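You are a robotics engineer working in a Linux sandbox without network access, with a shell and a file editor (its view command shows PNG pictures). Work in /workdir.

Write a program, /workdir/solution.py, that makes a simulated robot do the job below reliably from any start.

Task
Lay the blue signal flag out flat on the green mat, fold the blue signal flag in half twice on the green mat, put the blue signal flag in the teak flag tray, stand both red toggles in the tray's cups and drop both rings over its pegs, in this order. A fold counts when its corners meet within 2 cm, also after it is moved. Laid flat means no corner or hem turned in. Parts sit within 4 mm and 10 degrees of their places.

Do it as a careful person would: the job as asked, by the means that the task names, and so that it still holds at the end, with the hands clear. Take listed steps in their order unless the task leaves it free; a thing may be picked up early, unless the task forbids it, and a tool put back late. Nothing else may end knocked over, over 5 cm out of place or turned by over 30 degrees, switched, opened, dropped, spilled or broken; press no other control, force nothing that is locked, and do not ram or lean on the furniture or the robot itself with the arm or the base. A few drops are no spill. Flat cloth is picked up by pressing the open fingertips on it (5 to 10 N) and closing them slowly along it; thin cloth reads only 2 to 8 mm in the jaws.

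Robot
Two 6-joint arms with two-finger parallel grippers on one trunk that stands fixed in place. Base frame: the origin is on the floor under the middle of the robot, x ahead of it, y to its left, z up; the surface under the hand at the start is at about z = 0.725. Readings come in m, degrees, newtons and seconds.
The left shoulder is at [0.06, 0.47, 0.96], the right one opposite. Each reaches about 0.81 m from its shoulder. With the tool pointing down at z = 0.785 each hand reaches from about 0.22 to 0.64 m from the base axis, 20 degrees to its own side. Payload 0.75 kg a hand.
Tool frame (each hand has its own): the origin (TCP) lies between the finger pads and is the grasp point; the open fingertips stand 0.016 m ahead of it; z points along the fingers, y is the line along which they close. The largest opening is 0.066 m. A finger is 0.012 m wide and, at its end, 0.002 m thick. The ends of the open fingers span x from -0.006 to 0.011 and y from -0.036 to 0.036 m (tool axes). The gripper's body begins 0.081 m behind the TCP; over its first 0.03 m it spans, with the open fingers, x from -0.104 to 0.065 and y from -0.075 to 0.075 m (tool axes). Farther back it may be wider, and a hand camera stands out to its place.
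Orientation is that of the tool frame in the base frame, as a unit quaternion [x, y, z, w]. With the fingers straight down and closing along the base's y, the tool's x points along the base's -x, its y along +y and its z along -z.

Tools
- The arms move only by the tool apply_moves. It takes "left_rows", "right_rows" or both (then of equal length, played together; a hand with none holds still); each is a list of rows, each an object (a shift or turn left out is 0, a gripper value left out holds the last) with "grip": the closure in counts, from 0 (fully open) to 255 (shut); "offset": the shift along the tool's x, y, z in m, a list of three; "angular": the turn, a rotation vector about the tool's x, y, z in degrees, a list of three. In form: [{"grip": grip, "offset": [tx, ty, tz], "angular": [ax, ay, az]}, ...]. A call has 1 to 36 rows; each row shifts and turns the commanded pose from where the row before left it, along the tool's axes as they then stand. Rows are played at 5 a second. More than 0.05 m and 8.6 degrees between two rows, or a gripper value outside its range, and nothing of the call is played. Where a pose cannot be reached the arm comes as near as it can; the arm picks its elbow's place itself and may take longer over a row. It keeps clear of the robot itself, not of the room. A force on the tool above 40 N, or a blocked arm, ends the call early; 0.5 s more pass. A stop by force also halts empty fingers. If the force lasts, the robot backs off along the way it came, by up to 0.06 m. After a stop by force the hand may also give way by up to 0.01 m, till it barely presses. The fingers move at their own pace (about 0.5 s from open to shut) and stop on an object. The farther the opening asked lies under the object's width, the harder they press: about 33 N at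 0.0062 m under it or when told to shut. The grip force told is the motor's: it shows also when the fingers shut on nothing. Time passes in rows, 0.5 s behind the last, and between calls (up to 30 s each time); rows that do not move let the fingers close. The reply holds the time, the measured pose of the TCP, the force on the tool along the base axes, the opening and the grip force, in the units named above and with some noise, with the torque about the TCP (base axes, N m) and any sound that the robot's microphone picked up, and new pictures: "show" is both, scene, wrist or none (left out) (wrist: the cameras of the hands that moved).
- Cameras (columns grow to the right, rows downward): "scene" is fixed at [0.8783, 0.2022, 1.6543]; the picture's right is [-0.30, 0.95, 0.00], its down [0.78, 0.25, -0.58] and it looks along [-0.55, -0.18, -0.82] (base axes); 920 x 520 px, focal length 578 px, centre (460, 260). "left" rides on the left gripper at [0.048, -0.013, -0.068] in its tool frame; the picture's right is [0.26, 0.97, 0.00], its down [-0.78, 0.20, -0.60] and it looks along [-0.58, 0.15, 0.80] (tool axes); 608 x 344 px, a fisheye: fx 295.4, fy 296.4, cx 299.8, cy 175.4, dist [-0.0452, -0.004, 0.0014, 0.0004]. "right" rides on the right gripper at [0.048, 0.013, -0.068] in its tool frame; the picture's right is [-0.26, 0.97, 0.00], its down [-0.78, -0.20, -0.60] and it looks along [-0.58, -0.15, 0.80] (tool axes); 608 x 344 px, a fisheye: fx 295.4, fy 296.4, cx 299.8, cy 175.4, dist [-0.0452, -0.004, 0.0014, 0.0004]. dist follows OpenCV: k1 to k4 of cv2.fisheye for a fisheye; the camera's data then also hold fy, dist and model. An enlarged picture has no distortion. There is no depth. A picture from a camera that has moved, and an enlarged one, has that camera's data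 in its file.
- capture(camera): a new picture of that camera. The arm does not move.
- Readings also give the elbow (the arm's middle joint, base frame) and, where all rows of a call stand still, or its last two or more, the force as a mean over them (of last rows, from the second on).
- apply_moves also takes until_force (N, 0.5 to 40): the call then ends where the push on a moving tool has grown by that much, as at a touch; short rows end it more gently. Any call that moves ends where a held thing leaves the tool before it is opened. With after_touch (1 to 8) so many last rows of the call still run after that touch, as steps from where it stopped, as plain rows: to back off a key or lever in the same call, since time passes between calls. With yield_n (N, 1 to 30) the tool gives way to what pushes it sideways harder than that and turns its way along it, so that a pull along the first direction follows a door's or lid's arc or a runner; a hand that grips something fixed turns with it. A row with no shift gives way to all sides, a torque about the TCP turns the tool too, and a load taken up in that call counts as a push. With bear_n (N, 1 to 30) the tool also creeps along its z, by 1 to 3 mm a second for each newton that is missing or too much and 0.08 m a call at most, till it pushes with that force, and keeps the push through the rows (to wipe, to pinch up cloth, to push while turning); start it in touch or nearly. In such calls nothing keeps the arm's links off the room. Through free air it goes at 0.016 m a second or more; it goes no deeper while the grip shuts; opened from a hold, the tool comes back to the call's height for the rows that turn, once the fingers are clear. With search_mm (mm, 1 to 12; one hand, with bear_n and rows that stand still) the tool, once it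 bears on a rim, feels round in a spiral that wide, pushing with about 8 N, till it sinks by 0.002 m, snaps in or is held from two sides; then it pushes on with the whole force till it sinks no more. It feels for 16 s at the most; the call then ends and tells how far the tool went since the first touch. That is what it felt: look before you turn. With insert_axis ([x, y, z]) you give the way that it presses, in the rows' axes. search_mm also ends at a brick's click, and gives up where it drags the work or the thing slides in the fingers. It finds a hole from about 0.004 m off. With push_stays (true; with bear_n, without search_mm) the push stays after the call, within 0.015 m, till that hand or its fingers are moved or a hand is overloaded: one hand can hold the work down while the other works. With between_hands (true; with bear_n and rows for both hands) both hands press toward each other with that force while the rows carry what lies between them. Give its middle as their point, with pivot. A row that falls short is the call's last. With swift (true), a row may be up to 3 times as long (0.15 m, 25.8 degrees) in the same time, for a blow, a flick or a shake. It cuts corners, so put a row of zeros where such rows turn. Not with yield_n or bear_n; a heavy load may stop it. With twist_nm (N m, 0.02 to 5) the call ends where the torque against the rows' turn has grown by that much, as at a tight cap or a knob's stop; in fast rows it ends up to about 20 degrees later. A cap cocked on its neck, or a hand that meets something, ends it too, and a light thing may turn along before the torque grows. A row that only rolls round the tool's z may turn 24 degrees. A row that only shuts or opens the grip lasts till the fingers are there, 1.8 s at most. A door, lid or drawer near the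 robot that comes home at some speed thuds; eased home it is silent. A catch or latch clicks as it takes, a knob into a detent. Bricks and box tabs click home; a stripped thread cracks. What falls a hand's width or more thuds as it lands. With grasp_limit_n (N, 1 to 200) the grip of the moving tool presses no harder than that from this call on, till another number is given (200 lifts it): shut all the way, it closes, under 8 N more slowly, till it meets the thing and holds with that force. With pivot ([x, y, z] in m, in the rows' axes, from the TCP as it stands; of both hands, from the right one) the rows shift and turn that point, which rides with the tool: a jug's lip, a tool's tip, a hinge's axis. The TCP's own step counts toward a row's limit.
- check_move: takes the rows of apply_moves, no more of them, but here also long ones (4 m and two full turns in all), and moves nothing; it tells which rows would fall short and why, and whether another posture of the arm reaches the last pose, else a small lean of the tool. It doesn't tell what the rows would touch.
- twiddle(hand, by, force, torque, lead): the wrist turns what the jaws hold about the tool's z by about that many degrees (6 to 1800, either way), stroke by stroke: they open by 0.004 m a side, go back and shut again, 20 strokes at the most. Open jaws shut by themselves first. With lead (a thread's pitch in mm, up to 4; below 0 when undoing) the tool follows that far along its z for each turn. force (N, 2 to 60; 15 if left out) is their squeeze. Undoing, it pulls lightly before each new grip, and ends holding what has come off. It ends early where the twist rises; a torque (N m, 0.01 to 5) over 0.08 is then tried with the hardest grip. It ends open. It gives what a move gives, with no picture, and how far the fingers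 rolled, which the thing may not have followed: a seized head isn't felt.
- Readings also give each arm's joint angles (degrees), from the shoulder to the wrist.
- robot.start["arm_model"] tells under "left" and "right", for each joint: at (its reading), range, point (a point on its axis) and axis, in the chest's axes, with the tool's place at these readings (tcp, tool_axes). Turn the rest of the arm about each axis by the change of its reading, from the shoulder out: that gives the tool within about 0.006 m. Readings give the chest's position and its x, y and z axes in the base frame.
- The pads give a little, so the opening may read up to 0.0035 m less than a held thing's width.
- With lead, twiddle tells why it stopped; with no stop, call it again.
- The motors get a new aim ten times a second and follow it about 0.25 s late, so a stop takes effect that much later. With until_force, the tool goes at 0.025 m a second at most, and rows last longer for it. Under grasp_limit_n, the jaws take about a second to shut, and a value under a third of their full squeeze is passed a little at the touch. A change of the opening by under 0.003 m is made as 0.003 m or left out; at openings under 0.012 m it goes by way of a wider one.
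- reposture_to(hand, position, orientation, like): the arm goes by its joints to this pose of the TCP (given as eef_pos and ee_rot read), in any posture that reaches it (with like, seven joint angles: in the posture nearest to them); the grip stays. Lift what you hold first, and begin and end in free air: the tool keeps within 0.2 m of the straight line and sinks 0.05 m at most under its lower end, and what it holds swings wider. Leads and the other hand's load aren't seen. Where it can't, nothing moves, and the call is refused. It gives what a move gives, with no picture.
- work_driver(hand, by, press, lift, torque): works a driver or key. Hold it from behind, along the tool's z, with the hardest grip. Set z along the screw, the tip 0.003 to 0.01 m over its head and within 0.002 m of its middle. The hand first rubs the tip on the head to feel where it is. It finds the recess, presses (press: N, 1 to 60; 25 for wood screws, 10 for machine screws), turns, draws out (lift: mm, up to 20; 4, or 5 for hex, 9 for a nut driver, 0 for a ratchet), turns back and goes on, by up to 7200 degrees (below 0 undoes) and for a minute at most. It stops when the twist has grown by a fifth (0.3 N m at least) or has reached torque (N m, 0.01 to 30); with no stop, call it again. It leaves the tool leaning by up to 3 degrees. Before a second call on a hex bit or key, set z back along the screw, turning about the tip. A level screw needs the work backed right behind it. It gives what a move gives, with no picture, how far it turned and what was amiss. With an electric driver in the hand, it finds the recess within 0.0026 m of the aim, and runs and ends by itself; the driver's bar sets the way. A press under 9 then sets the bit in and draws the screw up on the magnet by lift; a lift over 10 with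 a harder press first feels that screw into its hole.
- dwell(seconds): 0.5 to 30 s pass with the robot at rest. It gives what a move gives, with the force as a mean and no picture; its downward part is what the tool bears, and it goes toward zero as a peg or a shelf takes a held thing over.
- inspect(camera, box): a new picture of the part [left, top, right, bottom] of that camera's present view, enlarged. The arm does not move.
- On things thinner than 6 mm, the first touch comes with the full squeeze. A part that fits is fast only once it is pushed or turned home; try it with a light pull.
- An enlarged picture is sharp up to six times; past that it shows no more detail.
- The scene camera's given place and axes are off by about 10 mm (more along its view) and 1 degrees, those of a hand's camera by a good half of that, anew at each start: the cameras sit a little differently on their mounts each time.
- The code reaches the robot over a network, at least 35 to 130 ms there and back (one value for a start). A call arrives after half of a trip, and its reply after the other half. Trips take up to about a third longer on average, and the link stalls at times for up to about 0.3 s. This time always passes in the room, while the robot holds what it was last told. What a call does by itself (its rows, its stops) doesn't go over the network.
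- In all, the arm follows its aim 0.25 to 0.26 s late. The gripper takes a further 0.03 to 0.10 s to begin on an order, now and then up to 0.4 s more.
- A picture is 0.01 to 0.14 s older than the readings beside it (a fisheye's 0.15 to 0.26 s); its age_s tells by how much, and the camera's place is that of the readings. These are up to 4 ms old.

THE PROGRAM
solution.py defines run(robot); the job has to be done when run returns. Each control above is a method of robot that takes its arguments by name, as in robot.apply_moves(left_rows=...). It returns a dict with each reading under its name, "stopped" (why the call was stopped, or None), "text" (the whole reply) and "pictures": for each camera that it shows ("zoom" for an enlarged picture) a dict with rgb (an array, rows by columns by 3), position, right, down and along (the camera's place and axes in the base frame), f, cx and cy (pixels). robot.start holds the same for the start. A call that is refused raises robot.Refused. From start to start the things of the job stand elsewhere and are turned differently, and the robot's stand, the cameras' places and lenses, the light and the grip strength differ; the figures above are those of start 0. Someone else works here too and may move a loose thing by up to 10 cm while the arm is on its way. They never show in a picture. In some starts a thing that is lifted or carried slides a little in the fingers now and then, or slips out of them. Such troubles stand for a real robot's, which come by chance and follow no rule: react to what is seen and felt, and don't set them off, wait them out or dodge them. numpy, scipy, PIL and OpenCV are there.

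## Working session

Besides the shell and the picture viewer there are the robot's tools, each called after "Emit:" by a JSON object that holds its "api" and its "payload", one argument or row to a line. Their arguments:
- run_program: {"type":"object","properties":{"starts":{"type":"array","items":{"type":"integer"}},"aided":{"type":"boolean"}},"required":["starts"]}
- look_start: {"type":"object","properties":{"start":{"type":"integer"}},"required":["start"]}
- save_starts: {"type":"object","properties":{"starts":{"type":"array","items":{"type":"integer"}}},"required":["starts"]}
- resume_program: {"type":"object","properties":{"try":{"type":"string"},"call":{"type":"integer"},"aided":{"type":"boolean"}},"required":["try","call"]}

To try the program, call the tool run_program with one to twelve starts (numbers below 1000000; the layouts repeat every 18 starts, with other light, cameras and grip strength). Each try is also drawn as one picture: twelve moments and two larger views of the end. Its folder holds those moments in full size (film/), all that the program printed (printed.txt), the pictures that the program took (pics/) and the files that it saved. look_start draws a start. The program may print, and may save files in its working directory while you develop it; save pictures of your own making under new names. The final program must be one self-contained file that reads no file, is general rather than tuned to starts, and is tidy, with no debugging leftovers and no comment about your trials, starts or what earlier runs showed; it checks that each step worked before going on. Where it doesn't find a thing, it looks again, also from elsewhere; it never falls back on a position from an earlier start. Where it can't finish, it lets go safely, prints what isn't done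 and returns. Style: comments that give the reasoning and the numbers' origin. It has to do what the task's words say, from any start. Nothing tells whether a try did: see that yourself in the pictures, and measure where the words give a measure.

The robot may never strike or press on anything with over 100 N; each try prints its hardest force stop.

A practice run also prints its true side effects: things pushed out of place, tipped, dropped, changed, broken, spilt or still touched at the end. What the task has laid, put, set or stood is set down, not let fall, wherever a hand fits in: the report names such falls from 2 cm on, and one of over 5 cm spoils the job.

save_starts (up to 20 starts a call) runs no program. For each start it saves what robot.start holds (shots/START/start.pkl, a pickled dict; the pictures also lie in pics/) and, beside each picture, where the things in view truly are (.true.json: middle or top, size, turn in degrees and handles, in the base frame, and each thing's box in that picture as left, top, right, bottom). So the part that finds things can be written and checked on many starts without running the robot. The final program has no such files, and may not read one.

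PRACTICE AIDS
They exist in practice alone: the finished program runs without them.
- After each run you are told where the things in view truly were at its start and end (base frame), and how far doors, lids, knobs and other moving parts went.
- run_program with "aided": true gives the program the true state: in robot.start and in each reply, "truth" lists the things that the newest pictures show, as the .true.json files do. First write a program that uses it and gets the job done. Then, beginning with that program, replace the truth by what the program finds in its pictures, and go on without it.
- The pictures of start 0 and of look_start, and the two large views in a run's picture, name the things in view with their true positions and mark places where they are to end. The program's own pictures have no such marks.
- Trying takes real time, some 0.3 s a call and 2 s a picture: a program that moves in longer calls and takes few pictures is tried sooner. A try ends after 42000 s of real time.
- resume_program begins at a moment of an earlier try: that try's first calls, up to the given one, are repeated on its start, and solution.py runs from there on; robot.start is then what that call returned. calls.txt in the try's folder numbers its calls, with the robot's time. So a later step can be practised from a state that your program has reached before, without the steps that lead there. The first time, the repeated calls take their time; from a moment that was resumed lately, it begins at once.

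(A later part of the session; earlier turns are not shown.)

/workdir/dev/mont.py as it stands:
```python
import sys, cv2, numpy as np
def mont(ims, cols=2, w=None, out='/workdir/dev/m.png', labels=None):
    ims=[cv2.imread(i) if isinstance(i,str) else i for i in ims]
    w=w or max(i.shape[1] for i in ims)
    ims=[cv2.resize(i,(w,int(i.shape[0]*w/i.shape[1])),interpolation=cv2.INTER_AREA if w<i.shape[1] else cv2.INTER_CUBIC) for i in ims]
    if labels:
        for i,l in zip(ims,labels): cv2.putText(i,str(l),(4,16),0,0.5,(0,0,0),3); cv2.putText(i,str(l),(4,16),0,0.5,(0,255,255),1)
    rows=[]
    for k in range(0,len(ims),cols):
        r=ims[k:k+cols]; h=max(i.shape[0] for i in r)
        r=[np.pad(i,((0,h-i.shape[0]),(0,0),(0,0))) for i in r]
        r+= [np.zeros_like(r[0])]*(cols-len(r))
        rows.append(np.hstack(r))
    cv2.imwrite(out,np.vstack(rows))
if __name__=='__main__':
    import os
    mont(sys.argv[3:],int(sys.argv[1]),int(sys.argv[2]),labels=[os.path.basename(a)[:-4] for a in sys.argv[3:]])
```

```bash
cd /workdir; for d in runs/037_*; do echo ${d#runs/037_} $(grep -E "^mode" $d/log.txt| grep -oE "(back|pre|ov)=[^ ]*") $(grep -E "^P FOLD1" $d/log.txt | cut -c28-62);  grep -E "^Q (FOLD2|SQ)|TROUBLE|STOP" $d/log.txt | sed 's/at \[[^]]*\] //; s/ open.*//; s/ t[0-9]* MAX//' | cut -c1-100; done; python3 dev/mont.py 8 200 $(for s in 216 217 218 219 220 222 223 224 228 230 232; do ls runs/037_start$s/*FOLD2z* runs/037_start$s/*SQz*; done)
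```

```text
start216 back=0.075 pre=None ov=0.05 [6, 3] [3, 11] R [-6, 3] [0, 0] at
Q FOLD2   53 [[3,12,0],[-1,6,1],[-27,-14,0],[25,-5,0]]
Q SQ1in   50 [[7,7,0],[0,10,0],[-27,-18,0],[19,1,0]]
Q SQ1     50 [[7,8,0],[-4,12,0],[-26,-17,1],[21,-1,0]]
Q SQ2in   42 [[7,5,0],[3,13,0],[-21,-20,10],[12,1,11]]
Q SQ2     44 [[5,8,3],[-1,17,1],[-20,-22,5],[15,-3,4]]
start217 back=0.075 pre=0 ov=0.05 [1, 7] [3, 14] R [7, -2] [0, 0] at
Q FOLD2   30 [[-6,12,0],[11,5,2],[-1,2,2],[-4,-19,0]]
Q SQ1in   27 [[-5,10,0],[11,4,3],[-1,3,4],[-6,-17,0]]
Q SQ1     28 [[-5,10,0],[11,5,3],[-1,3,3],[-6,-18,0]]
Q SQ2in   28 [[-3,11,0],[11,2,2],[1,2,3],[-9,-16,0]]
Q SQ2     28 [[-3,11,0],[11,2,2],[0,2,3],[-9,-16,0]]
start218 back=0.075 pre=0.05 ov=0.05 [5, 4] [3, 12] R [-4, 1] [0, 0] at
Q FOLD2   31 [[16,3,0],[-8,2,0],[-15,5,0],[8,-10,0]]
Q SQ1in   30 [[17,4,0],[-10,2,0],[-13,2,0],[6,-7,0]]
Q SQ1     31 [[17,3,0],[-9,3,0],[-14,4,0],[6,-9,0]]
Q SQ2in   29 [[17,-1,0],[-9,4,0],[-11,5,0],[3,-8,0]]
Q SQ2     32 [[17,-3,0],[-7,5,0],[-13,8,0],[4,-10,0]]
start219 back=0.058 pre=None ov=0.05 [-1, 4] [3, 12] R [-5, 2] [0, 0] at
Q FOLD2   55 [[14,19,0],[-7,10,0],[-17,6,0],[11,-36,0]]
Q SQ1in   42 [[21,6,0],[-5,14,0],[-18,8,0],[2,-27,0]]
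Q SQ1     46 [[20,11,0],[-9,12,0],[-19,8,0],[6,-31,0]]
Q SQ2in   64 [[7,4,0],[7,11,0],[10,3,50],[-24,-18,0]]
Q SQ2     42 [[10,2,0],[10,10,1],[1,9,10],[-20,-20,0]]
start220 back=0.058 pre=0 ov=0.05 [7, 4] [3, 11] R [-5, 5] [0, 0] at
Q FOLD2   23 [[5,1,0],[5,8,0],[-16,-2,0],[7,-8,0]]
Q SQ1in   33 [[3,6,0],[10,8,0],[-14,-14,0],[3,-2,0]]
Q SQ1     28 [[3,4,0],[6,10,0],[-14,-10,0],[4,-5,0]]
Q SQ2in   30 [[0,6,0],[10,8,0],[-7,-16,0],[-2,3,0]]
Q SQ2     29 [[3,3,0],[9,9,1],[-12,-11,0],[1,-1,0]]
start221 back=0.058 pre=0.05 ov=0.05 [-96, -1] [0, 12] R [-240, 14] [19,
   STOP 49.8 stopped in row 3 (right hand): the held thing left the tool; the comma
TROUBLE fold 1
start222 back=0.075 pre=None ov=0.064 [1, 18] [4, 11] R [-8, 2] [0, 0] at
Q FOLD2   30 [[0,-2,0],[4,11,0],[-11,8,0],[8,-16,0]]
Q SQ1in   34 [[0,3,1],[5,14,0],[-14,-8,17],[8,-10,0]]
Q SQ1     28 [[0,1,0],[5,13,0],[-12,-4,15],[8,-11,0]]
Q SQ2in   42 [[-4,2,0],[14,13,0],[-14,-8,23],[3,-8,0]]
Q SQ2     41 [[-3,2,0],[12,14,0],[-13,-8,25],[4,-8,0]]
start223 back=0.075 pre=0 ov=0.064 [4, 10] [3, 16] R [10, -1] [0, 1] a
Q FOLD2   31 [[-4,9,0],[-6,7,1],[-3,1,2],[13,-17,0]]
Q SQ1in   31 [[-5,11,0],[-7,3,1],[-2,-1,2],[14,-13,0]]
Q SQ1     31 [[-5,10,0],[-7,6,1],[-2,0,2],[13,-16,0]]
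Q SQ2in   27 [[-6,10,0],[-7,-2,2],[-2,-1,6],[14,-8,0]]
Q SQ2     30 [[-6,7,0],[-7,4,1],[-1,4,3],[15,-14,0]]
start224 back=0.075 pre=0.05 ov=0.064 [4, 10] [3, 11] R [-1, 2] [0, 1] at
Q FOLD2   48 [[-3,5,0],[-3,13,0],[-6,14,3],[11,-31,0]]
Q SQ1in   38 [[-4,8,0],[-4,10,0],[-6,6,14],[13,-25,0]]
Q SQ1     41 [[-4,8,0],[-3,11,0],[-6,8,13],[12,-26,0]]
Q SQ2in   69 [[-1,16,31],[1,7,33],[7,-16,67],[-7,-7,0]]
Q SQ2     33 [[1,7,0],[0,9,0],[-7,6,9],[5,-23,0]]
start228 back=0.058 pre=None ov=0.064 [7, 6] [4, 11] R [0, 1] [0, 1] at [
Q FOLD2   17 [[9,2,0],[-4,5,0],[-8,1,0],[4,-8,0]]
   STOP 134.6 stopped in row 6 (left hand): the force on the tool passed its limit a
Q SQ1in   17 [[9,2,0],[-4,5,0],[-8,1,0],[4,-8,0]]
Q SQ1     17 [[9,2,0],[-4,5,0],[-8,1,0],[4,-8,0]]
Q SQ2in   23 [[7,6,0],[0,6,0],[-10,-6,9],[2,-5,0]]
Q SQ2     17 [[8,2,0],[-1,4,1],[-8,1,5],[2,-8,0]]
start230 back=0.058 pre=0 ov=0.064 [-6, 6] [3, 13] R [-20, -17] [0, 0]
Q FOLD2   28 [[8,3,0],[7,-8,1],[-13,11,0],[-1,-5,0]]
Q SQ1in   23 [[6,8,0],[9,-9,1],[-13,-1,0],[-2,1,0]]
Q SQ1     23 [[6,6,0],[8,-10,1],[-12,2,0],[-2,0,0]]
Q SQ2in   22 [[6,9,0],[9,-8,3],[-12,-3,0],[-2,2,0]]
Q SQ2     22 [[5,7,0],[8,-9,3],[-10,3,0],[-3,0,0]]
start232 back=0.058 pre=0.05 ov=0.064 [-6, 7] [3, 13] R [-1, -2] [0, 0] a
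Q FOLD2   18 [[0,-3,0],[4,6,0],[-1,6,0],[-4,-10,0]]
   STOP 133.1 stopped in row 6 (left hand): the force on the tool passed its limit a
Q SQ1in   18 [[0,-3,0],[4,6,0],[-1,6,0],[-4,-10,0]]
Q SQ1     18 [[0,-3,0],[4,6,0],[-1,6,0],[-4,-10,0]]
Q SQ2in   25 [[2,2,0],[5,9,0],[-3,-7,17],[-3,-4,0]]
Q SQ2     28 [[2,2,0],[6,8,0],[-3,-6,23],[-5,-4,0]]
```

View /workdir/dev/m.png

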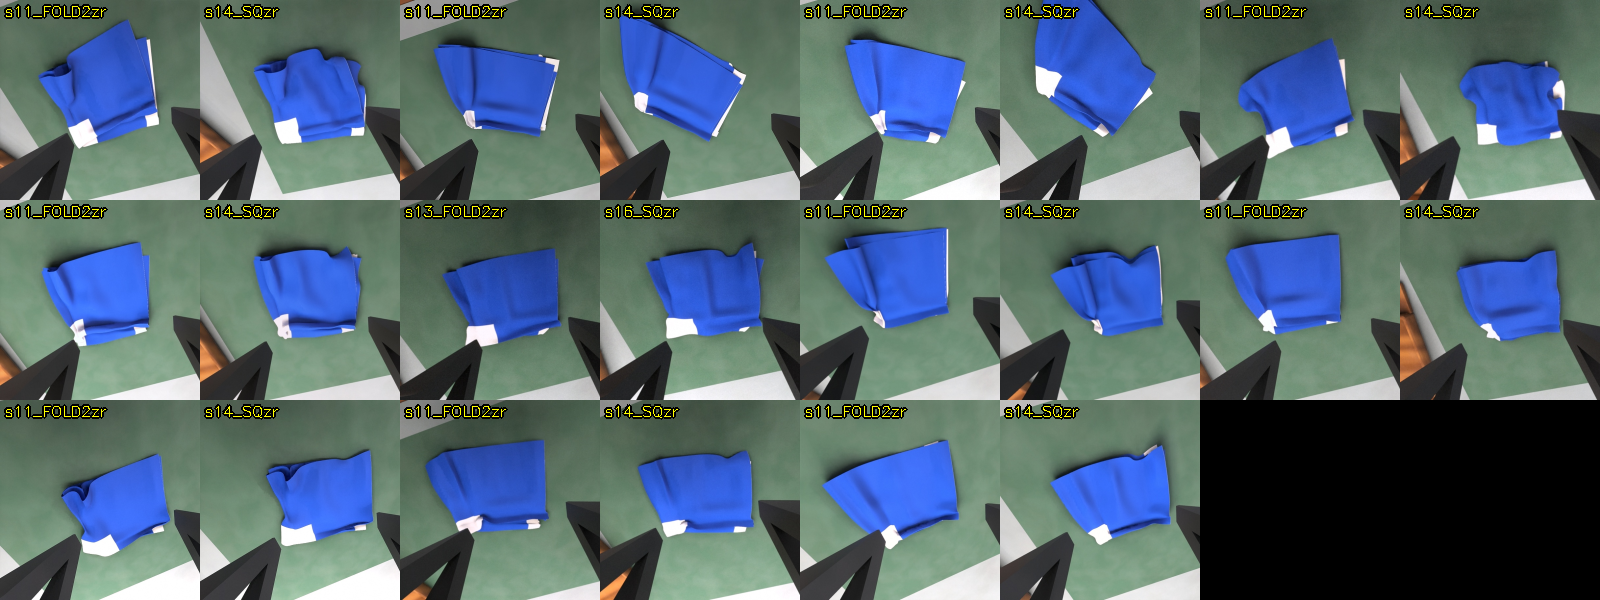

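```bash
cd /workdir; wc -l src/*.py dev/ycommon.py dev/y10.py dev/devtools.py; cat src/00_head.py src/10_geom.py
```

```text
   18 src/00_head.py
  225 src/10_geom.py
  281 src/20_arm.py
   37 src/25_clear.py
  187 src/30_calib.py
  118 src/40_touch.py
  115 src/45_flag_sight.py
   92 src/46_tray_sight.py
   86 src/50_tray.py
  147 src/60_flag.py
   37 dev/ycommon.py
  117 dev/y10.py
   92 dev/devtools.py
 1552 total
"""Spread and fold the signal flag, stow it in the tray, then stow toggles and rings."""
import itertools

import cv2
import numpy as np
from scipy import ndimage
from scipy.optimize import least_squares
from scipy.spatial.transform import Rotation

TABLE = 0.725                      # height of the table top, from the job sheet
MAT = np.array([0.38, 0.46])       # the green mat, measured: depth and width
TIP = 0.016                        # the fingertips stand this far ahead of the TCP
JAW = 0.066                        # largest opening
UP = np.array([0.0, 0.0, 1.0])


class Trouble(Exception):
    """A step did not work and the program has no further way to try it."""
# ---------------------------------------------------------------- geometry

def unit(v):
    v = np.asarray(v, float)
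    return v / (np.linalg.norm(v, axis=-1, keepdims=True) + 1e-12)


def turn(rotvec):
    return cv2.Rodrigues(np.asarray(rotvec, float))[0]


def rotvec(R):
    return Rotation.from_matrix(R).as_rotvec()


def frame(R, p):
    T = np.eye(4)
    T[:3, :3], T[:3, 3] = R, p
    return T


def inverse(T):
    return frame(T[:3, :3].T, -T[:3, :3].T @ T[:3, 3])


def apply(T, points):
    return np.asarray(points, float) @ T[:3, :3].T + T[:3, 3]


def nudge(six):
    """A small rigid motion: rotation vector, then shift."""
    return frame(turn(six[:3]), six[3:])


def shifted(T, shift):
    return frame(T[:3, :3], T[:3, 3] + shift)


def between(A, B, s):
    """The pose a share s of the way from A to B."""
    R = A[:3, :3] @ turn(s * rotvec(A[:3, :3].T @ B[:3, :3]))
    return frame(R, (1 - s) * A[:3, 3] + s * B[:3, 3])


def heading(degrees):
    a = np.radians(degrees)
    return np.array([np.cos(a), np.sin(a), 0.0])


def bearing(v):
    return np.degrees(np.arctan2(v[1], v[0]))


def wrapped(degrees, period=360.0):
    return (degrees + period / 2) % period - period / 2


def at(xy, z):
    return np.array([xy[0], xy[1], z], float)


def attitude(yaw, lean=0.0, roll=0.0):
    """Tool axes for fingers that point down and lean toward the bearing yaw.

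    The jaws close square to that bearing, and the hand camera looks along it.
    """
    fingers_down = np.diag([-1.0, 1.0, -1.0])
    return Rotation.from_euler("ZYX", [yaw, -lean, roll], degrees=True).as_matrix() @ fingers_down


def tips_at(point, R):
    """The tool pose that puts the middle of the fingertips on a point."""
    return frame(R, np.asarray(point, float) - TIP * R[:, 2])


def tips_of(T):
    return T[:3, 3] + TIP * T[:3, 2]


# ---------------------------------------------------------------- pictures

class View:
    """A picture with its lens and the camera's calibrated pose."""

    def __init__(self, picture, owner, joints=None):
        self.rgb = (np.asarray(picture["rgb"]) * owner.balance).astype(np.float32)
        self.focal = np.array([picture["f"], picture.get("fy", picture["f"])])
        self.centre = np.array([picture["cx"], picture["cy"]]) - 0.5
        self.dist = picture["dist"] if picture.get("model") == "fisheye" else None
        u, _, v = np.linalg.svd(np.array([picture[k] for k in ("right", "down", "along")]).T)
        self.told = frame(u @ v, picture["position"])
        self.owner, self.joints = owner, joints
        self.place()

    def place(self):
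        self.pose = self.owner.camera_pose(self.told, self.joints)
        self.eye = self.pose[:3, 3]

    def _bend(self, angle):
        return 1 + sum(k * angle ** (2 * i + 2) for i, k in enumerate(self.dist))

    def own_rays(self, pixels):
        xy = (np.asarray(pixels, float) - self.centre) / self.focal
        if self.dist is None:
            return unit(np.concatenate([xy, np.ones_like(xy[..., :1])], -1))
        angle = bent = np.linalg.norm(xy, axis=-1, keepdims=True)
        for _ in range(8):
            angle = bent / self._bend(angle)
        return np.concatenate([unit(xy) * np.sin(angle), np.cos(angle)], -1)

    def rays(self, pixels):
        return self.own_rays(pixels) @ self.pose[:3, :3].T

    def on_level(self, pixels, z):
        d = self.rays(pixels)
        return self.eye + d * (z - self.eye[2]) / np.minimum(d[..., 2:], -1e-3)

    def pixels(self, points):
        c = apply(inverse(self.pose), points)
        if self.dist is None:
            return c[..., :2] / np.maximum(c[..., 2:], 1e-3) * self.focal + self.centre
        angle = np.arctan2(np.linalg.norm(c[..., :2], axis=-1, keepdims=True), c[..., 2:])
        return unit(c[..., :2]) * angle * self._bend(angle) * self.focal + self.centre

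    def shows(self, points, margin=0):
        p = self.pixels(points)
        size = np.array(self.rgb.shape[1::-1])
        return np.all((p >= margin) & (p <= size - 1 - margin), axis=-1)


class Plan:
    """A picture redrawn as seen from straight above, on the level z."""

    def __init__(self, view, middle, half, z, step=0.001):
        self.step, self.z = step, z
        self.origin = np.asarray(middle[:2], float) - half
        n = np.round(2 * np.broadcast_to(half, 2) / step).astype(int) + 1
        grid = np.stack(np.meshgrid(np.arange(n[0]), np.arange(n[1])), -1)
        self.points = self.world(grid)
        p = view.pixels(self.points).astype(np.float32)
        self.rgb = cv2.remap(view.rgb, p[..., 0], p[..., 1], cv2.INTER_LINEAR)

    def world(self, cells):
        xy = np.asarray(cells, float) * self.step + self.origin
        return np.concatenate([xy, np.full_like(xy[..., :1], self.z)], -1)

    def cells(self, points):
        return (np.asarray(points, float)[..., :2] - self.origin) / self.step


def sample(image, pixels):
    """Bilinear values of an image at pixel positions."""
    where = [pixels[..., 1], pixels[..., 0]]
    if image.ndim == 2:
        return ndimage.map_coordinates(image, where, order=1, mode="nearest")
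    return np.stack([sample(image[..., k], pixels) for k in range(image.shape[2])], -1)


def smooth(rgb, sigma=1.0):
    return cv2.GaussianBlur(rgb.astype(np.float32), (0, 0), sigma)


def edges(grey, least):
    """Sub-pixel edge points of a smooth image, with normals toward the brighter side."""
    gx, gy = cv2.Sobel(grey, cv2.CV_32F, 1, 0) / 8, cv2.Sobel(grey, cv2.CV_32F, 0, 1) / 8
    slope = np.hypot(gx, gy)
    v, u = np.nonzero(slope > least)
    p, n, here = np.c_[u, v].astype(float), unit(np.c_[gx[v, u], gy[v, u]]), slope[v, u]
    a, b = sample(slope, p - n), sample(slope, p + n)
    crest = (here >= a) & (here > b)
    p += n * (0.5 * (a - b) / np.minimum(a + b - 2 * here, -1e-6))[:, None]
    return p[crest], n[crest]


def blobs(mask, least=1):
    """The connected parts of a mask with at least so many pixels, largest first."""
    _, labels, stats, _ = cv2.connectedComponentsWithStats(mask.astype(np.uint8))
    area = stats[:, cv2.CC_STAT_AREA]
    return [labels == i for i in np.argsort(-area) if i > 0 and area[i] >= least]


def disc(radius):
    return cv2.getStructuringElement(cv2.MORPH_ELLIPSE, (2 * radius + 1, 2 * radius + 1))


def opened(mask, radius):
    return cv2.morphologyEx(mask.astype(np.uint8), cv2.MORPH_OPEN, disc(radius)) > 0


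def closed(mask, radius):
    return cv2.morphologyEx(mask.astype(np.uint8), cv2.MORPH_CLOSE, disc(radius)) > 0


def grown(mask, radius):
    return cv2.dilate(mask.astype(np.uint8), disc(radius)) > 0


def channels(rgb):
    return np.moveaxis(np.asarray(rgb, np.float32) + 1, -1, 0)


# Colours are told by ratios of the channels, which hold under any brightness.
def is_green(rgb):
    r, g, b = channels(rgb)
    return (g > 1.15 * r) & (g > 1.08 * b) & (g > 30)


def is_blue(rgb):
    r, g, b = channels(rgb)
    return (b > 1.9 * r) & (b > 1.5 * g) & (b > 40)


def is_red(rgb):
    r, g, b = channels(rgb)
    return (r > 2.0 * g) & (r > 1.8 * b) & (g < 1.45 * b + 6) & (r > 50)


def is_wood(rgb):
    r, g, b = channels(rgb)
    return (r > 1.12 * g) & (g > 1.17 * b) & (r > 1.45 * b) & (r > 35)


def is_brass(rgb):
    r, g, b = channels(rgb)
    return (g > 0.66 * r) & (g < 1.05 * r) & (b < 0.5 * g) & (g > 35)
```

```bash
cd /workdir; cat src/20_arm.py src/25_clear.py src/40_touch.py
```

```text
# ---------------------------------------------------------------- arms and cameras

HAND = 0.2      # from the wrist's centre to the TCP, as in the arm model
# How far each joint trails its command through friction, measured in free air.
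STICTION = np.radians([0.17, 0.9, 0.5, 0.3, 0.5, 0.35])
# The torque per radian of lead, from how far the hand gives under a known push.
STIFFNESS = np.array([200.0, 200.0, 170.0, 30.0, 45.0, 30.0])


class SceneCamera:
    name = "scene"

    def __init__(self):
        self.mount, self.balance = np.zeros(6), np.ones(3)

    def camera_pose(self, told, joints):
        return told @ nudge(self.mount)


class Arm:
    """One arm: its kinematics, its calibration and the pose last commanded.

    The readings come from the motors, so the true pose is that of joints which
    stand off by small constant angles. All callers work in true poses.
    """

    def __init__(self, name, start):
        self.name, self.side = name, 1 if name == "left" else -1
        model = start["arm_model"][name]
        self.real = [j for j, axis in enumerate(model["axis"]) if np.any(axis)]
        chest = frame(np.array(start["chest axes"]).T, start["chest position"])
        self.axes = unit(np.array(model["axis"])[self.real] @ chest[:3, :3].T)
        self.points = apply(chest, np.array(model["point"])[self.real])
        self.zero = np.radians(model["at"])[self.real]
        self.limits = np.radians(model["range"])[self.real]
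        u, _, v = np.linalg.svd(np.array(model["tool_axes"]).T)
        self.home = chest @ frame(u @ v, model["tcp"])
        self.shoulder = self.points[1]
        self.offsets, self.mount, self.balance = np.zeros(6), np.zeros(6), np.ones(3)
        self.joints = self.zero
        self.read(start)
        self.command, self.grip, self.push = self.joints, 0.0, np.zeros(3)

    def read(self, reply):
        def get(key):
            return reply[f"{self.name}_{key}"]
        self.told = frame(Rotation.from_quat(get("ee_rot")).as_matrix(), get("eef_pos"))
        # The pose is read more finely than the joint angles, so these are refined from it.
        self.joints = self.solve(self.told, np.radians(get("joint angles"))[self.real])[0]
        self.width, self.force = get("grip_width"), np.array(get("ft_force"))

    def chain(self, q):
        """Tool pose, joint axes and a point on each axis at the joint angles q."""
        T, axes, points = np.eye(4), [], []
        for axis, point, angle in zip(self.axes, self.points, q - self.zero):
            axes.append(T[:3, :3] @ axis)
            points.append(T[:3, :3] @ point + T[:3, 3])
            R = turn(axis * angle)
            T = T @ frame(R, point - R @ point)
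        return T @ self.home, np.array(axes), np.array(points)

    def solve(self, goal, q=None):
        """Joint angles for a tool pose by damped Newton steps, and whether they reach it."""
        q = np.array(self.joints if q is None else q)
        for _ in range(60):
            T, axes, points = self.chain(q)
            # The hand's length weighs turns against shifts.
            miss = np.r_[goal[:3, 3] - T[:3, 3], HAND * rotvec(goal[:3, :3] @ T[:3, :3].T)]
            if np.linalg.norm(miss) < 5e-5:
                return q, True
            J = np.c_[np.cross(axes, T[:3, 3] - points), HAND * axes].T
            step = np.linalg.solve(J.T @ J + 1e-5 * np.eye(6), J.T @ miss)
            q = np.clip(q + step * min(1, 0.3 / np.abs(step).max()), *self.limits.T)
        return q, False

    def posture(self, goal):
        """The usual joint angles (elbow up, wrist bent down) for a pose, or None."""
        azimuth = self.outward(goal[:3, 3] - HAND * goal[:3, 2])
        roll = wrapped(bearing(goal[:3, 1]) - 90 - azimuth)
        for guess in (roll, roll - 360 * np.sign(roll)):
            q, reached = self.solve(goal, np.radians([-self.side * azimuth, 20, 100, 0, 60,
                                                      self.side * np.clip(guess, -170, 170)]))
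            if reached and q[4] > 0:
                return q
        return None

    def error(self, q):
        """What turns a pose as read at the joint angles q into the true one."""
        return self.chain(q + self.offsets)[0] @ inverse(self.chain(q)[0])

    def camera_pose(self, told, joints):
        return self.error(joints) @ told @ nudge(self.mount)

    @property
    def pose(self):
        return self.chain(self.joints + self.offsets)[0]

    def outward(self, point):
        return bearing(np.asarray(point)[:2] - self.shoulder[:2])

    def stretch(self, goal):
        """Distance from shoulder to wrist; the arm is straight at 0.606 m."""
        return np.linalg.norm(goal[:3, 3] - HAND * goal[:3, 2] - self.shoulder)

    def line(self, goals, counts):
        """Joint angles (as read) along straight lines through true poses."""
        q, last, track = self.joints + self.offsets, self.pose, []
        for goal, n in zip(goals, counts):
            for i in range(n):
                q = self.solve(between(last, goal, (i + 1) / n), q)[0]
                track.append(q - self.offsets)
            dbg('reach', self, goal, q)
            last = goal
        return track

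    def bend(self, q, force):
        """The lead of each joint that makes the fingertips push with this force."""
        T, axes, points = self.chain(q)
        return np.cross(axes, tips_of(T) - points) @ force / STIFFNESS

    def commands(self, track, push):
        """Joint commands for a track: each joint is led by as much as friction holds it back.

        The push of the fingertips changes to the new one over the first rows.
        """
        lead = self.command - self.joints - self.bend(self.joints, self.push)
        last, out = self.joints, []
        for i, q in enumerate(track):
            lead = np.clip(lead + 6 * (q - last), -STICTION, STICTION)
            share = min(1, (i + 1) / min(len(track), 3))
            out.append(q + lead + self.bend(q, self.push + share * (push - self.push)))
            last = q
        self.push = push
        return out

    def reckon(self, track):
        """Correct the command, which the robot does not report, after a move in free air.

        Pressing and stops shift it, but a joint that has just moved trails it by its stiction.
        """
        lead = self.command - self.joints
        lately = track[-1] - track[max(len(track) - 4, 0)]
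        lead = np.where(np.abs(lately) > 1.5 * STICTION, np.sign(lately) * STICTION, lead)
        self.command = self.joints + np.clip(lead, -2 * STICTION, 2 * STICTION)


class Rig:
    """Both arms and the three cameras behind the robot's calls."""

    def __init__(self, robot):
        self.robot = robot
        self.left, self.right = self.arms = [Arm(n, robot.start) for n in ("left", "right")]
        self.scene = SceneCamera()
        self.reply = robot.start

    def look(self, camera, box=None):
        if box is None:
            picture = self.robot.capture(camera=camera.name)["pictures"][camera.name]
        else:
            box = [int(round(b)) for b in box]
            picture = self.robot.inspect(camera=camera.name, box=box)["pictures"]["zoom"]
        return View(picture, camera, getattr(camera, "joints", None))

    def play(self, commands, grips=None, **options):
        """Send each arm through its list of joint commands, one row each."""
        rows = {arm: [] for arm in commands}
        for k in range(len(next(iter(commands.values())))):
            ends = {arm: (arm.chain(arm.command)[0], arm.chain(c[k])[0]) for arm, c in commands.items()}
            # A row may shift by 0.05 m and turn by 8.6 degrees; swift ones by three times that.
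            scale = 3 if options.get("swift") else 1
            n = max(count_rows(A, B, 0.049 * scale, 0.148 * scale) for A, B in ends.values())
            for arm, (A, B) in ends.items():
                arm.command = commands[arm][k]
                for i in range(n):
                    step = inverse(between(A, B, i / n)) @ between(A, B, (i + 1) / n)
                    rows[arm].append({"offset": step[:3, 3].round(6).tolist(),
                                      "angular": np.degrees(rotvec(step[:3, :3])).round(4).tolist()})
                    if grips and arm in grips:
                        arm.grip = rows[arm][-1]["grip"] = float(np.clip(grips[arm][k], 0, 255))
        for first in range(0, len(rows[arm]), 36):
            part = {a.name + "_rows": r[first:first + 36] for a, r in rows.items()}
            self.reply = self.robot.apply_moves(**part, **options)
            for arm in self.arms:
                arm.read(self.reply)
            if self.reply["stopped"]:
                dbg('log', 'STOP', self.reply['t'], self.reply['stopped'][:70])
                for arm in commands:
                    arm.command = arm.joints
                break
        return self.reply

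    def run(self, tracks, rest=0, free=True, jaws=None, push=None, **options):
        """Follow joint tracks, while the jaws go evenly to the given openings."""
        count = len(next(iter(tracks.values())))
        grips = {arm: np.linspace(arm.grip, 255 * (1 - width / JAW), count + 1)[1:]
                 for arm, width in (jaws or {}).items()}
        commands = {arm: arm.commands(track, push[arm] if push else np.zeros(3))
                    for arm, track in tracks.items()}
        starts = {arm: arm.joints for arm in tracks}
        reply = self.play({arm: c + c[-1:] * rest for arm, c in commands.items()},
                          {arm: np.r_[g, [g[-1]] * rest] for arm, g in grips.items()}, **options)
        if free and not push and not reply["stopped"] and "bear_n" not in options:
            for arm, track in tracks.items():
                arm.reckon([starts[arm]] + track)
        return reply

    def move(self, paths, speed=0.15, **options):
        """Move on straight lines through true poses, the arms in step; speed is in m/s."""
        paths = {arm: p if isinstance(p, list) else [p] for arm, p in paths.items()}
        counts = np.max([[count_rows(A, B, speed / 5, 0.13) for A, B in zip([arm.pose] + p, p)]
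                         for arm, p in paths.items()], axis=0)
        return self.run({arm: arm.line(p, counts) for arm, p in paths.items()}, **options)

    def travel(self, goals, height=0.08, **options):
        """Go up till all of each hand is so far above the table, across, and down to the goals."""
        def raised(T):
            lowest = min(apply(T, BODY_POINTS)[:, 2].min(), tips_of(T)[2] - 0.033 * abs(T[2, 1]))
            return shifted(T, UP * max(0.0, TABLE + height - lowest))
        ways = {arm: [arm.pose, raised(arm.pose), raised(goal), goal] for arm, goal in goals.items()}
        postures = {arm: arm.posture(way[2]) for arm, way in ways.items()}
        if any(q is None for q in postures.values()):
            raise Trouble("a place is out of reach")
        tracks = {arm: [arm.joints] for arm in goals}
        for leg in range(3):
            count = max(count_rows(way[leg], way[leg + 1], 0.046, 0.135) for way in ways.values())
            if all(np.allclose(way[leg], way[leg + 1], atol=0.004) for way in ways.values()) and leg != 1:
                continue
            for arm, way in ways.items():
                q = first = tracks[arm][-1] + arm.offsets
                for share in np.arange(1, count + 1) / count:
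                    T = between(way[leg], way[leg + 1], share)
                    if leg == 1:
                        # The joints choose the way round, so that none of them meets its stop.
                        q = first + share * (postures[arm] - first)
                        T[:3, :3] = arm.chain(q)[0][:3, :3]
                    q = arm.solve(T, q)[0]
                    tracks[arm].append(q - arm.offsets)
        return self.run({arm: track[1:] for arm, track in tracks.items()}, **options)

    def peer(self, goals, height=0.08, **options):
        """Travel to these poses and return what each hand's camera sees there."""
        # The pictures are up to 0.26 s old, so the hands rest a moment first.
        reply = self.travel(goals, height, rest=2, show="wrist", **options)
        return {arm: View(reply["pictures"][arm.name], arm, arm.joints) for arm in goals}

    def close_up(self, camera, view, points):
        """An enlarged picture round these points; view is the camera's present whole picture."""
        pixels, size = view.pixels(np.array(points)), np.array(view.rgb.shape[1::-1])
        low, high = np.clip(pixels.min(0), 0, size - 50), np.clip(pixels.max(0), 50, size)
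        return self.look(camera, np.r_[low, np.maximum(high, low + 50)])

    def settle(self, goals, within=0.001, tries=6, level=False):
        """Work off what is left between the hands and their goals; level: sideways only."""
        for _ in range(tries):
            commands = {}
            for arm, goal in goals.items():
                miss = (tips_of(goal) - tips_of(arm.pose)) * [1, 1, 0.3 if level else 1]
                twist = rotvec(goal[:3, :3] @ arm.pose[:3, :3].T)
                if np.linalg.norm(miss) > within or np.linalg.norm(twist) > 0.02:
                    step = arm.line([goal], [1])[0] - arm.joints
                    lead = arm.command - arm.joints
                    # A joint that has to turn back is first freed of most of its old lead.
                    back = (np.abs(step) > 0.15 * STICTION) & (lead * np.sign(step) < 0.5 * STICTION)
                    lead = np.where(back, 0.5 * STICTION * np.sign(step), lead)
                    commands[arm] = [arm.joints + lead + step]
            if not commands:
                return True
            self.play(commands)
        return False

    def hold(self, arms, rows, jaws=None, **options):
        """Stand still for so many rows, while the jaws go to the given openings."""
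        grips = {arm: np.linspace(arm.grip, 255 * (1 - width / JAW), rows + 1)[1:]
                 for arm, width in (jaws or {}).items()}
        return self.play({arm: [arm.command] * rows for arm in arms}, grips, **options)


def count_rows(A, B, shift, twist):
    """How many rows lead from one pose to another within these steps."""
    return int(np.ceil(max(np.linalg.norm(B[:3, 3] - A[:3, 3]) / shift,
                           np.linalg.norm(rotvec(A[:3, :3].T @ B[:3, :3])) / twist, 1)))
# ---------------------------------------------------------------- reach and clearance

REACH = 0.588                          # the longest stretch of an arm that still leaves it nimble
PLATFORM = np.array([0.18, 0.835])     # front and top of the robot's own platform, as pictured
# The hand as boxes (low corner, high corner) in tool axes, measured in pictures:
# rail, body and wrist, stalk, the box on it, and the camera.
HAND_BOXES = np.array([
    [[-0.028, -0.076, -0.100], [0.028, 0.076, -0.074]],
    [[-0.030, -0.028, -0.225], [0.030, 0.028, -0.074]],
    [[-0.070, -0.020, -0.140], [-0.030, 0.020, -0.100]],
    [[-0.110, -0.026, -0.138], [-0.064, 0.026, -0.094]],
    [[0.028, -0.026, -0.094], [0.063, 0.026, -0.066]]])


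def finger_points(opening):
    """Points along the edges of both fingers, which widen and thicken from tip to root."""
    return np.array([[0.0025 + sx * (0.006 + 0.022 * s), sy * (opening / 2 + t * (0.002 + 0.025 * s)),
                      TIP - 0.075 * s]
                     for s in np.linspace(0, 1, 9) for sx in (-1, 1) for sy in (-1, 1) for t in (0, 1)])


BODY_POINTS = np.array([low + share * (high - low) for low, high in HAND_BOXES
                        for share in itertools.product(np.linspace(0, 1, 4), repeat=3)])


def platform_gap(T):
    p = apply(T, BODY_POINTS)
    return np.maximum(p[:, 0] - PLATFORM[0], p[:, 2] - PLATFORM[1]).min()


def hand_gap(A, B):
    """The least distance between the bodies of two hands."""
    def one_way(T):
        p = apply(T, BODY_POINTS)[:, None]
        out = np.maximum(HAND_BOXES[:, 0] - p, p - HAND_BOXES[:, 1])
        return np.linalg.norm(np.maximum(out, 0), axis=-1).min()
    return min(one_way(inverse(A) @ B), one_way(inverse(B) @ A))
# ---------------------------------------------------------------- handling cloth

def lifted(poses, height):
    return {arm: shifted(T, UP * height) for arm, T in poses.items()}


def tilted(R, way, degrees):
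    """Tool axes turned so that the top of the hand leans the given way."""
    return turn(np.cross(UP, way) * np.radians(degrees)) @ R


def rolled(T, angle):
    """The pose with the line between its fingertips so many radians off level."""
    axis = unit(np.cross(T[:3, 1], UP))
    return tips_at(tips_of(T), turn(axis * (angle - np.arcsin(T[2, 1]))) @ T[:3, :3])


def resting(T):
    """The pose raised so that the lowest edge of leaning fingertips is where their middle was."""
    return shifted(T, -UP * min(x * T[2, 0] for x in (-0.0035, 0.0085)))


def press(rig, goals, force, openings, within=0.002, clear=0.014):
    """Set the fingertips down on their goals, aiming from so far above, and bear on them."""
    goals = {arm: resting(T) for arm, T in goals.items()}
    rig.move(lifted(goals, clear + 0.02), 0.2, jaws=openings)
    rig.move(lifted(goals, clear), 0.06, free=False)
    rig.settle(lifted(goals, clear), within, tries=2, level=True)
    rig.move(lifted(goals, 0.0005), 0.04, free=False)
    bear(rig, list(goals), force)


def bear(rig, arms, force):
    """Push straight down until each hand feels this force."""
    asked = {arm: force for arm in arms}
    for _ in range(4):
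        rig.run({arm: [arm.joints] * 2 for arm in arms}, rest=1,
                push={arm: -UP * f for arm, f in asked.items()})
        # On the way down the joints' friction adds about 2 N to the reading.
        felt = {arm: arm.force[2] - 2.0 for arm in arms}
        if all(-0.2 < f / force - 1 < 0.7 for f in felt.values()):
            return
        asked = {arm: np.clip(asked[arm] + 0.5 * (force - felt[arm]), 0.6 * force, 1.6 * force)
                 for arm in arms}


def let_up(rig, arms):
    """Take the push off first, so that the fingertips rise without plucking at the cloth."""
    rig.run({arm: [arm.joints] * 2 for arm in arms}, push={arm: -UP for arm in arms})
    rig.move({arm: [shifted(arm.pose, UP * h) for h in (0.004, 0.008, 0.035)] for arm in arms}, 0.1)


def levelling(arm, slope):
    """The command that gives the line between the fingertips this slope, by the wrist alone."""
    T, axes, _ = arm.chain(arm.joints + arm.offsets)
    step = np.linalg.solve(axes[3:].T, (slope - np.arcsin(T[2, 1])) * unit(np.cross(T[:3, 1], UP)))
    lead = step + STICTION[3:] * np.clip(step / 0.003, -1, 1)
    return np.r_[arm.command[:3], (arm.joints + arm.bend(arm.joints, arm.push))[3:] + lead]


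def stroke(rig, goals, force, stages):
    """Slide the bearing fingertips through stages of openings; each stage lists those of its rows.

    Half a degree of slope would lift one fingertip off the cloth, so it is
    corrected between the stages.
    """
    slopes = {arm: np.arcsin(T[2, 1]) for arm, T in goals.items()}
    for stage in zip(*(stages[arm] for arm in goals)):
        for _ in range(3):
            reply = rig.play({arm: [levelling(arm, slopes[arm])] * len(stage[0]) for arm in goals},
                             {arm: 255 * (1 - np.array(w) / JAW) for arm, w in zip(goals, stage)})
            dbg('stroke', rig, goals, slopes)
            if not reply["stopped"]:
                break
            # Cloth that creeps under the pads can read as a slip, which ends the call and the push.
            for arm in goals:
                arm.push = np.zeros(3)
            stage = [w[-1:] for w in stage]
            bear(rig, list(goals), force)


def pinch(rig, goals, force, opening):
    """Shut the bearing fingers slowly; a ridge of cloth rises between them."""
    stages = [[opening], [opening - 0.006], [opening - 0.013], [opening / 2 - 0.0025], [0, 0]]
    stroke(rig, goals, force, {arm: stages for arm in goals})


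def dipped(T, way, dip, opening):
    """The pose with the fingertip on the given side lower than the other one by dip."""
    return rolled(T, -dip / opening * np.sign(T[:3, 1] @ way))


def drag(rig, goals, force, speed=0.05):
    """Slide the bearing fingertips to new places; the cloth goes with them."""
    ways = {arm: (tips_of(T) - tips_of(arm.pose)) * [1, 1, 0] for arm, T in goals.items()}
    # The cloth's friction on the mat is about half of the push.
    push = {arm: force * (0.5 * d / (np.linalg.norm(d) + 0.004) - UP) for arm, d in ways.items()}
    rig.move({arm: tips_at(at(tips_of(T), tips_of(arm.pose)[2]), T[:3, :3])
              for arm, T in goals.items()}, speed, push=push)


def lay_down(rig, poses, way, sweep):
    """Let go of a hem that was carried this way, and brush it on so that it falls forward."""
    opening = 0.012
    # The front finger stays where it is; the one behind steps back.
    poses = {arm: shifted(T, -T[:3, 1] * np.sign(T[:3, 1] @ way) * opening / 2)
             for arm, T in poses.items()}
    rig.move(poses, 0.04, jaws={arm: opening for arm in poses}, rest=1)
    dbg('state', rig, 'open', list(poses))
    paths = {}
    for arm, T in poses.items():
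        tilt = np.degrees(np.arcsin(T[:3, 2] @ -way))
        for upright in (0.7 * tilt, tilt, tilt + 10, tilt + 20):
            end = tips_at(at(tips_of(T) + way * sweep, TABLE + 0.014), tilted(T[:3, :3], way, -upright))
            if platform_gap(end) > 0.012 and arm.stretch(end) < REACH:
                break
        paths[arm] = [end, shifted(end, UP * 0.04)]
    rig.move(paths, 0.06)
```

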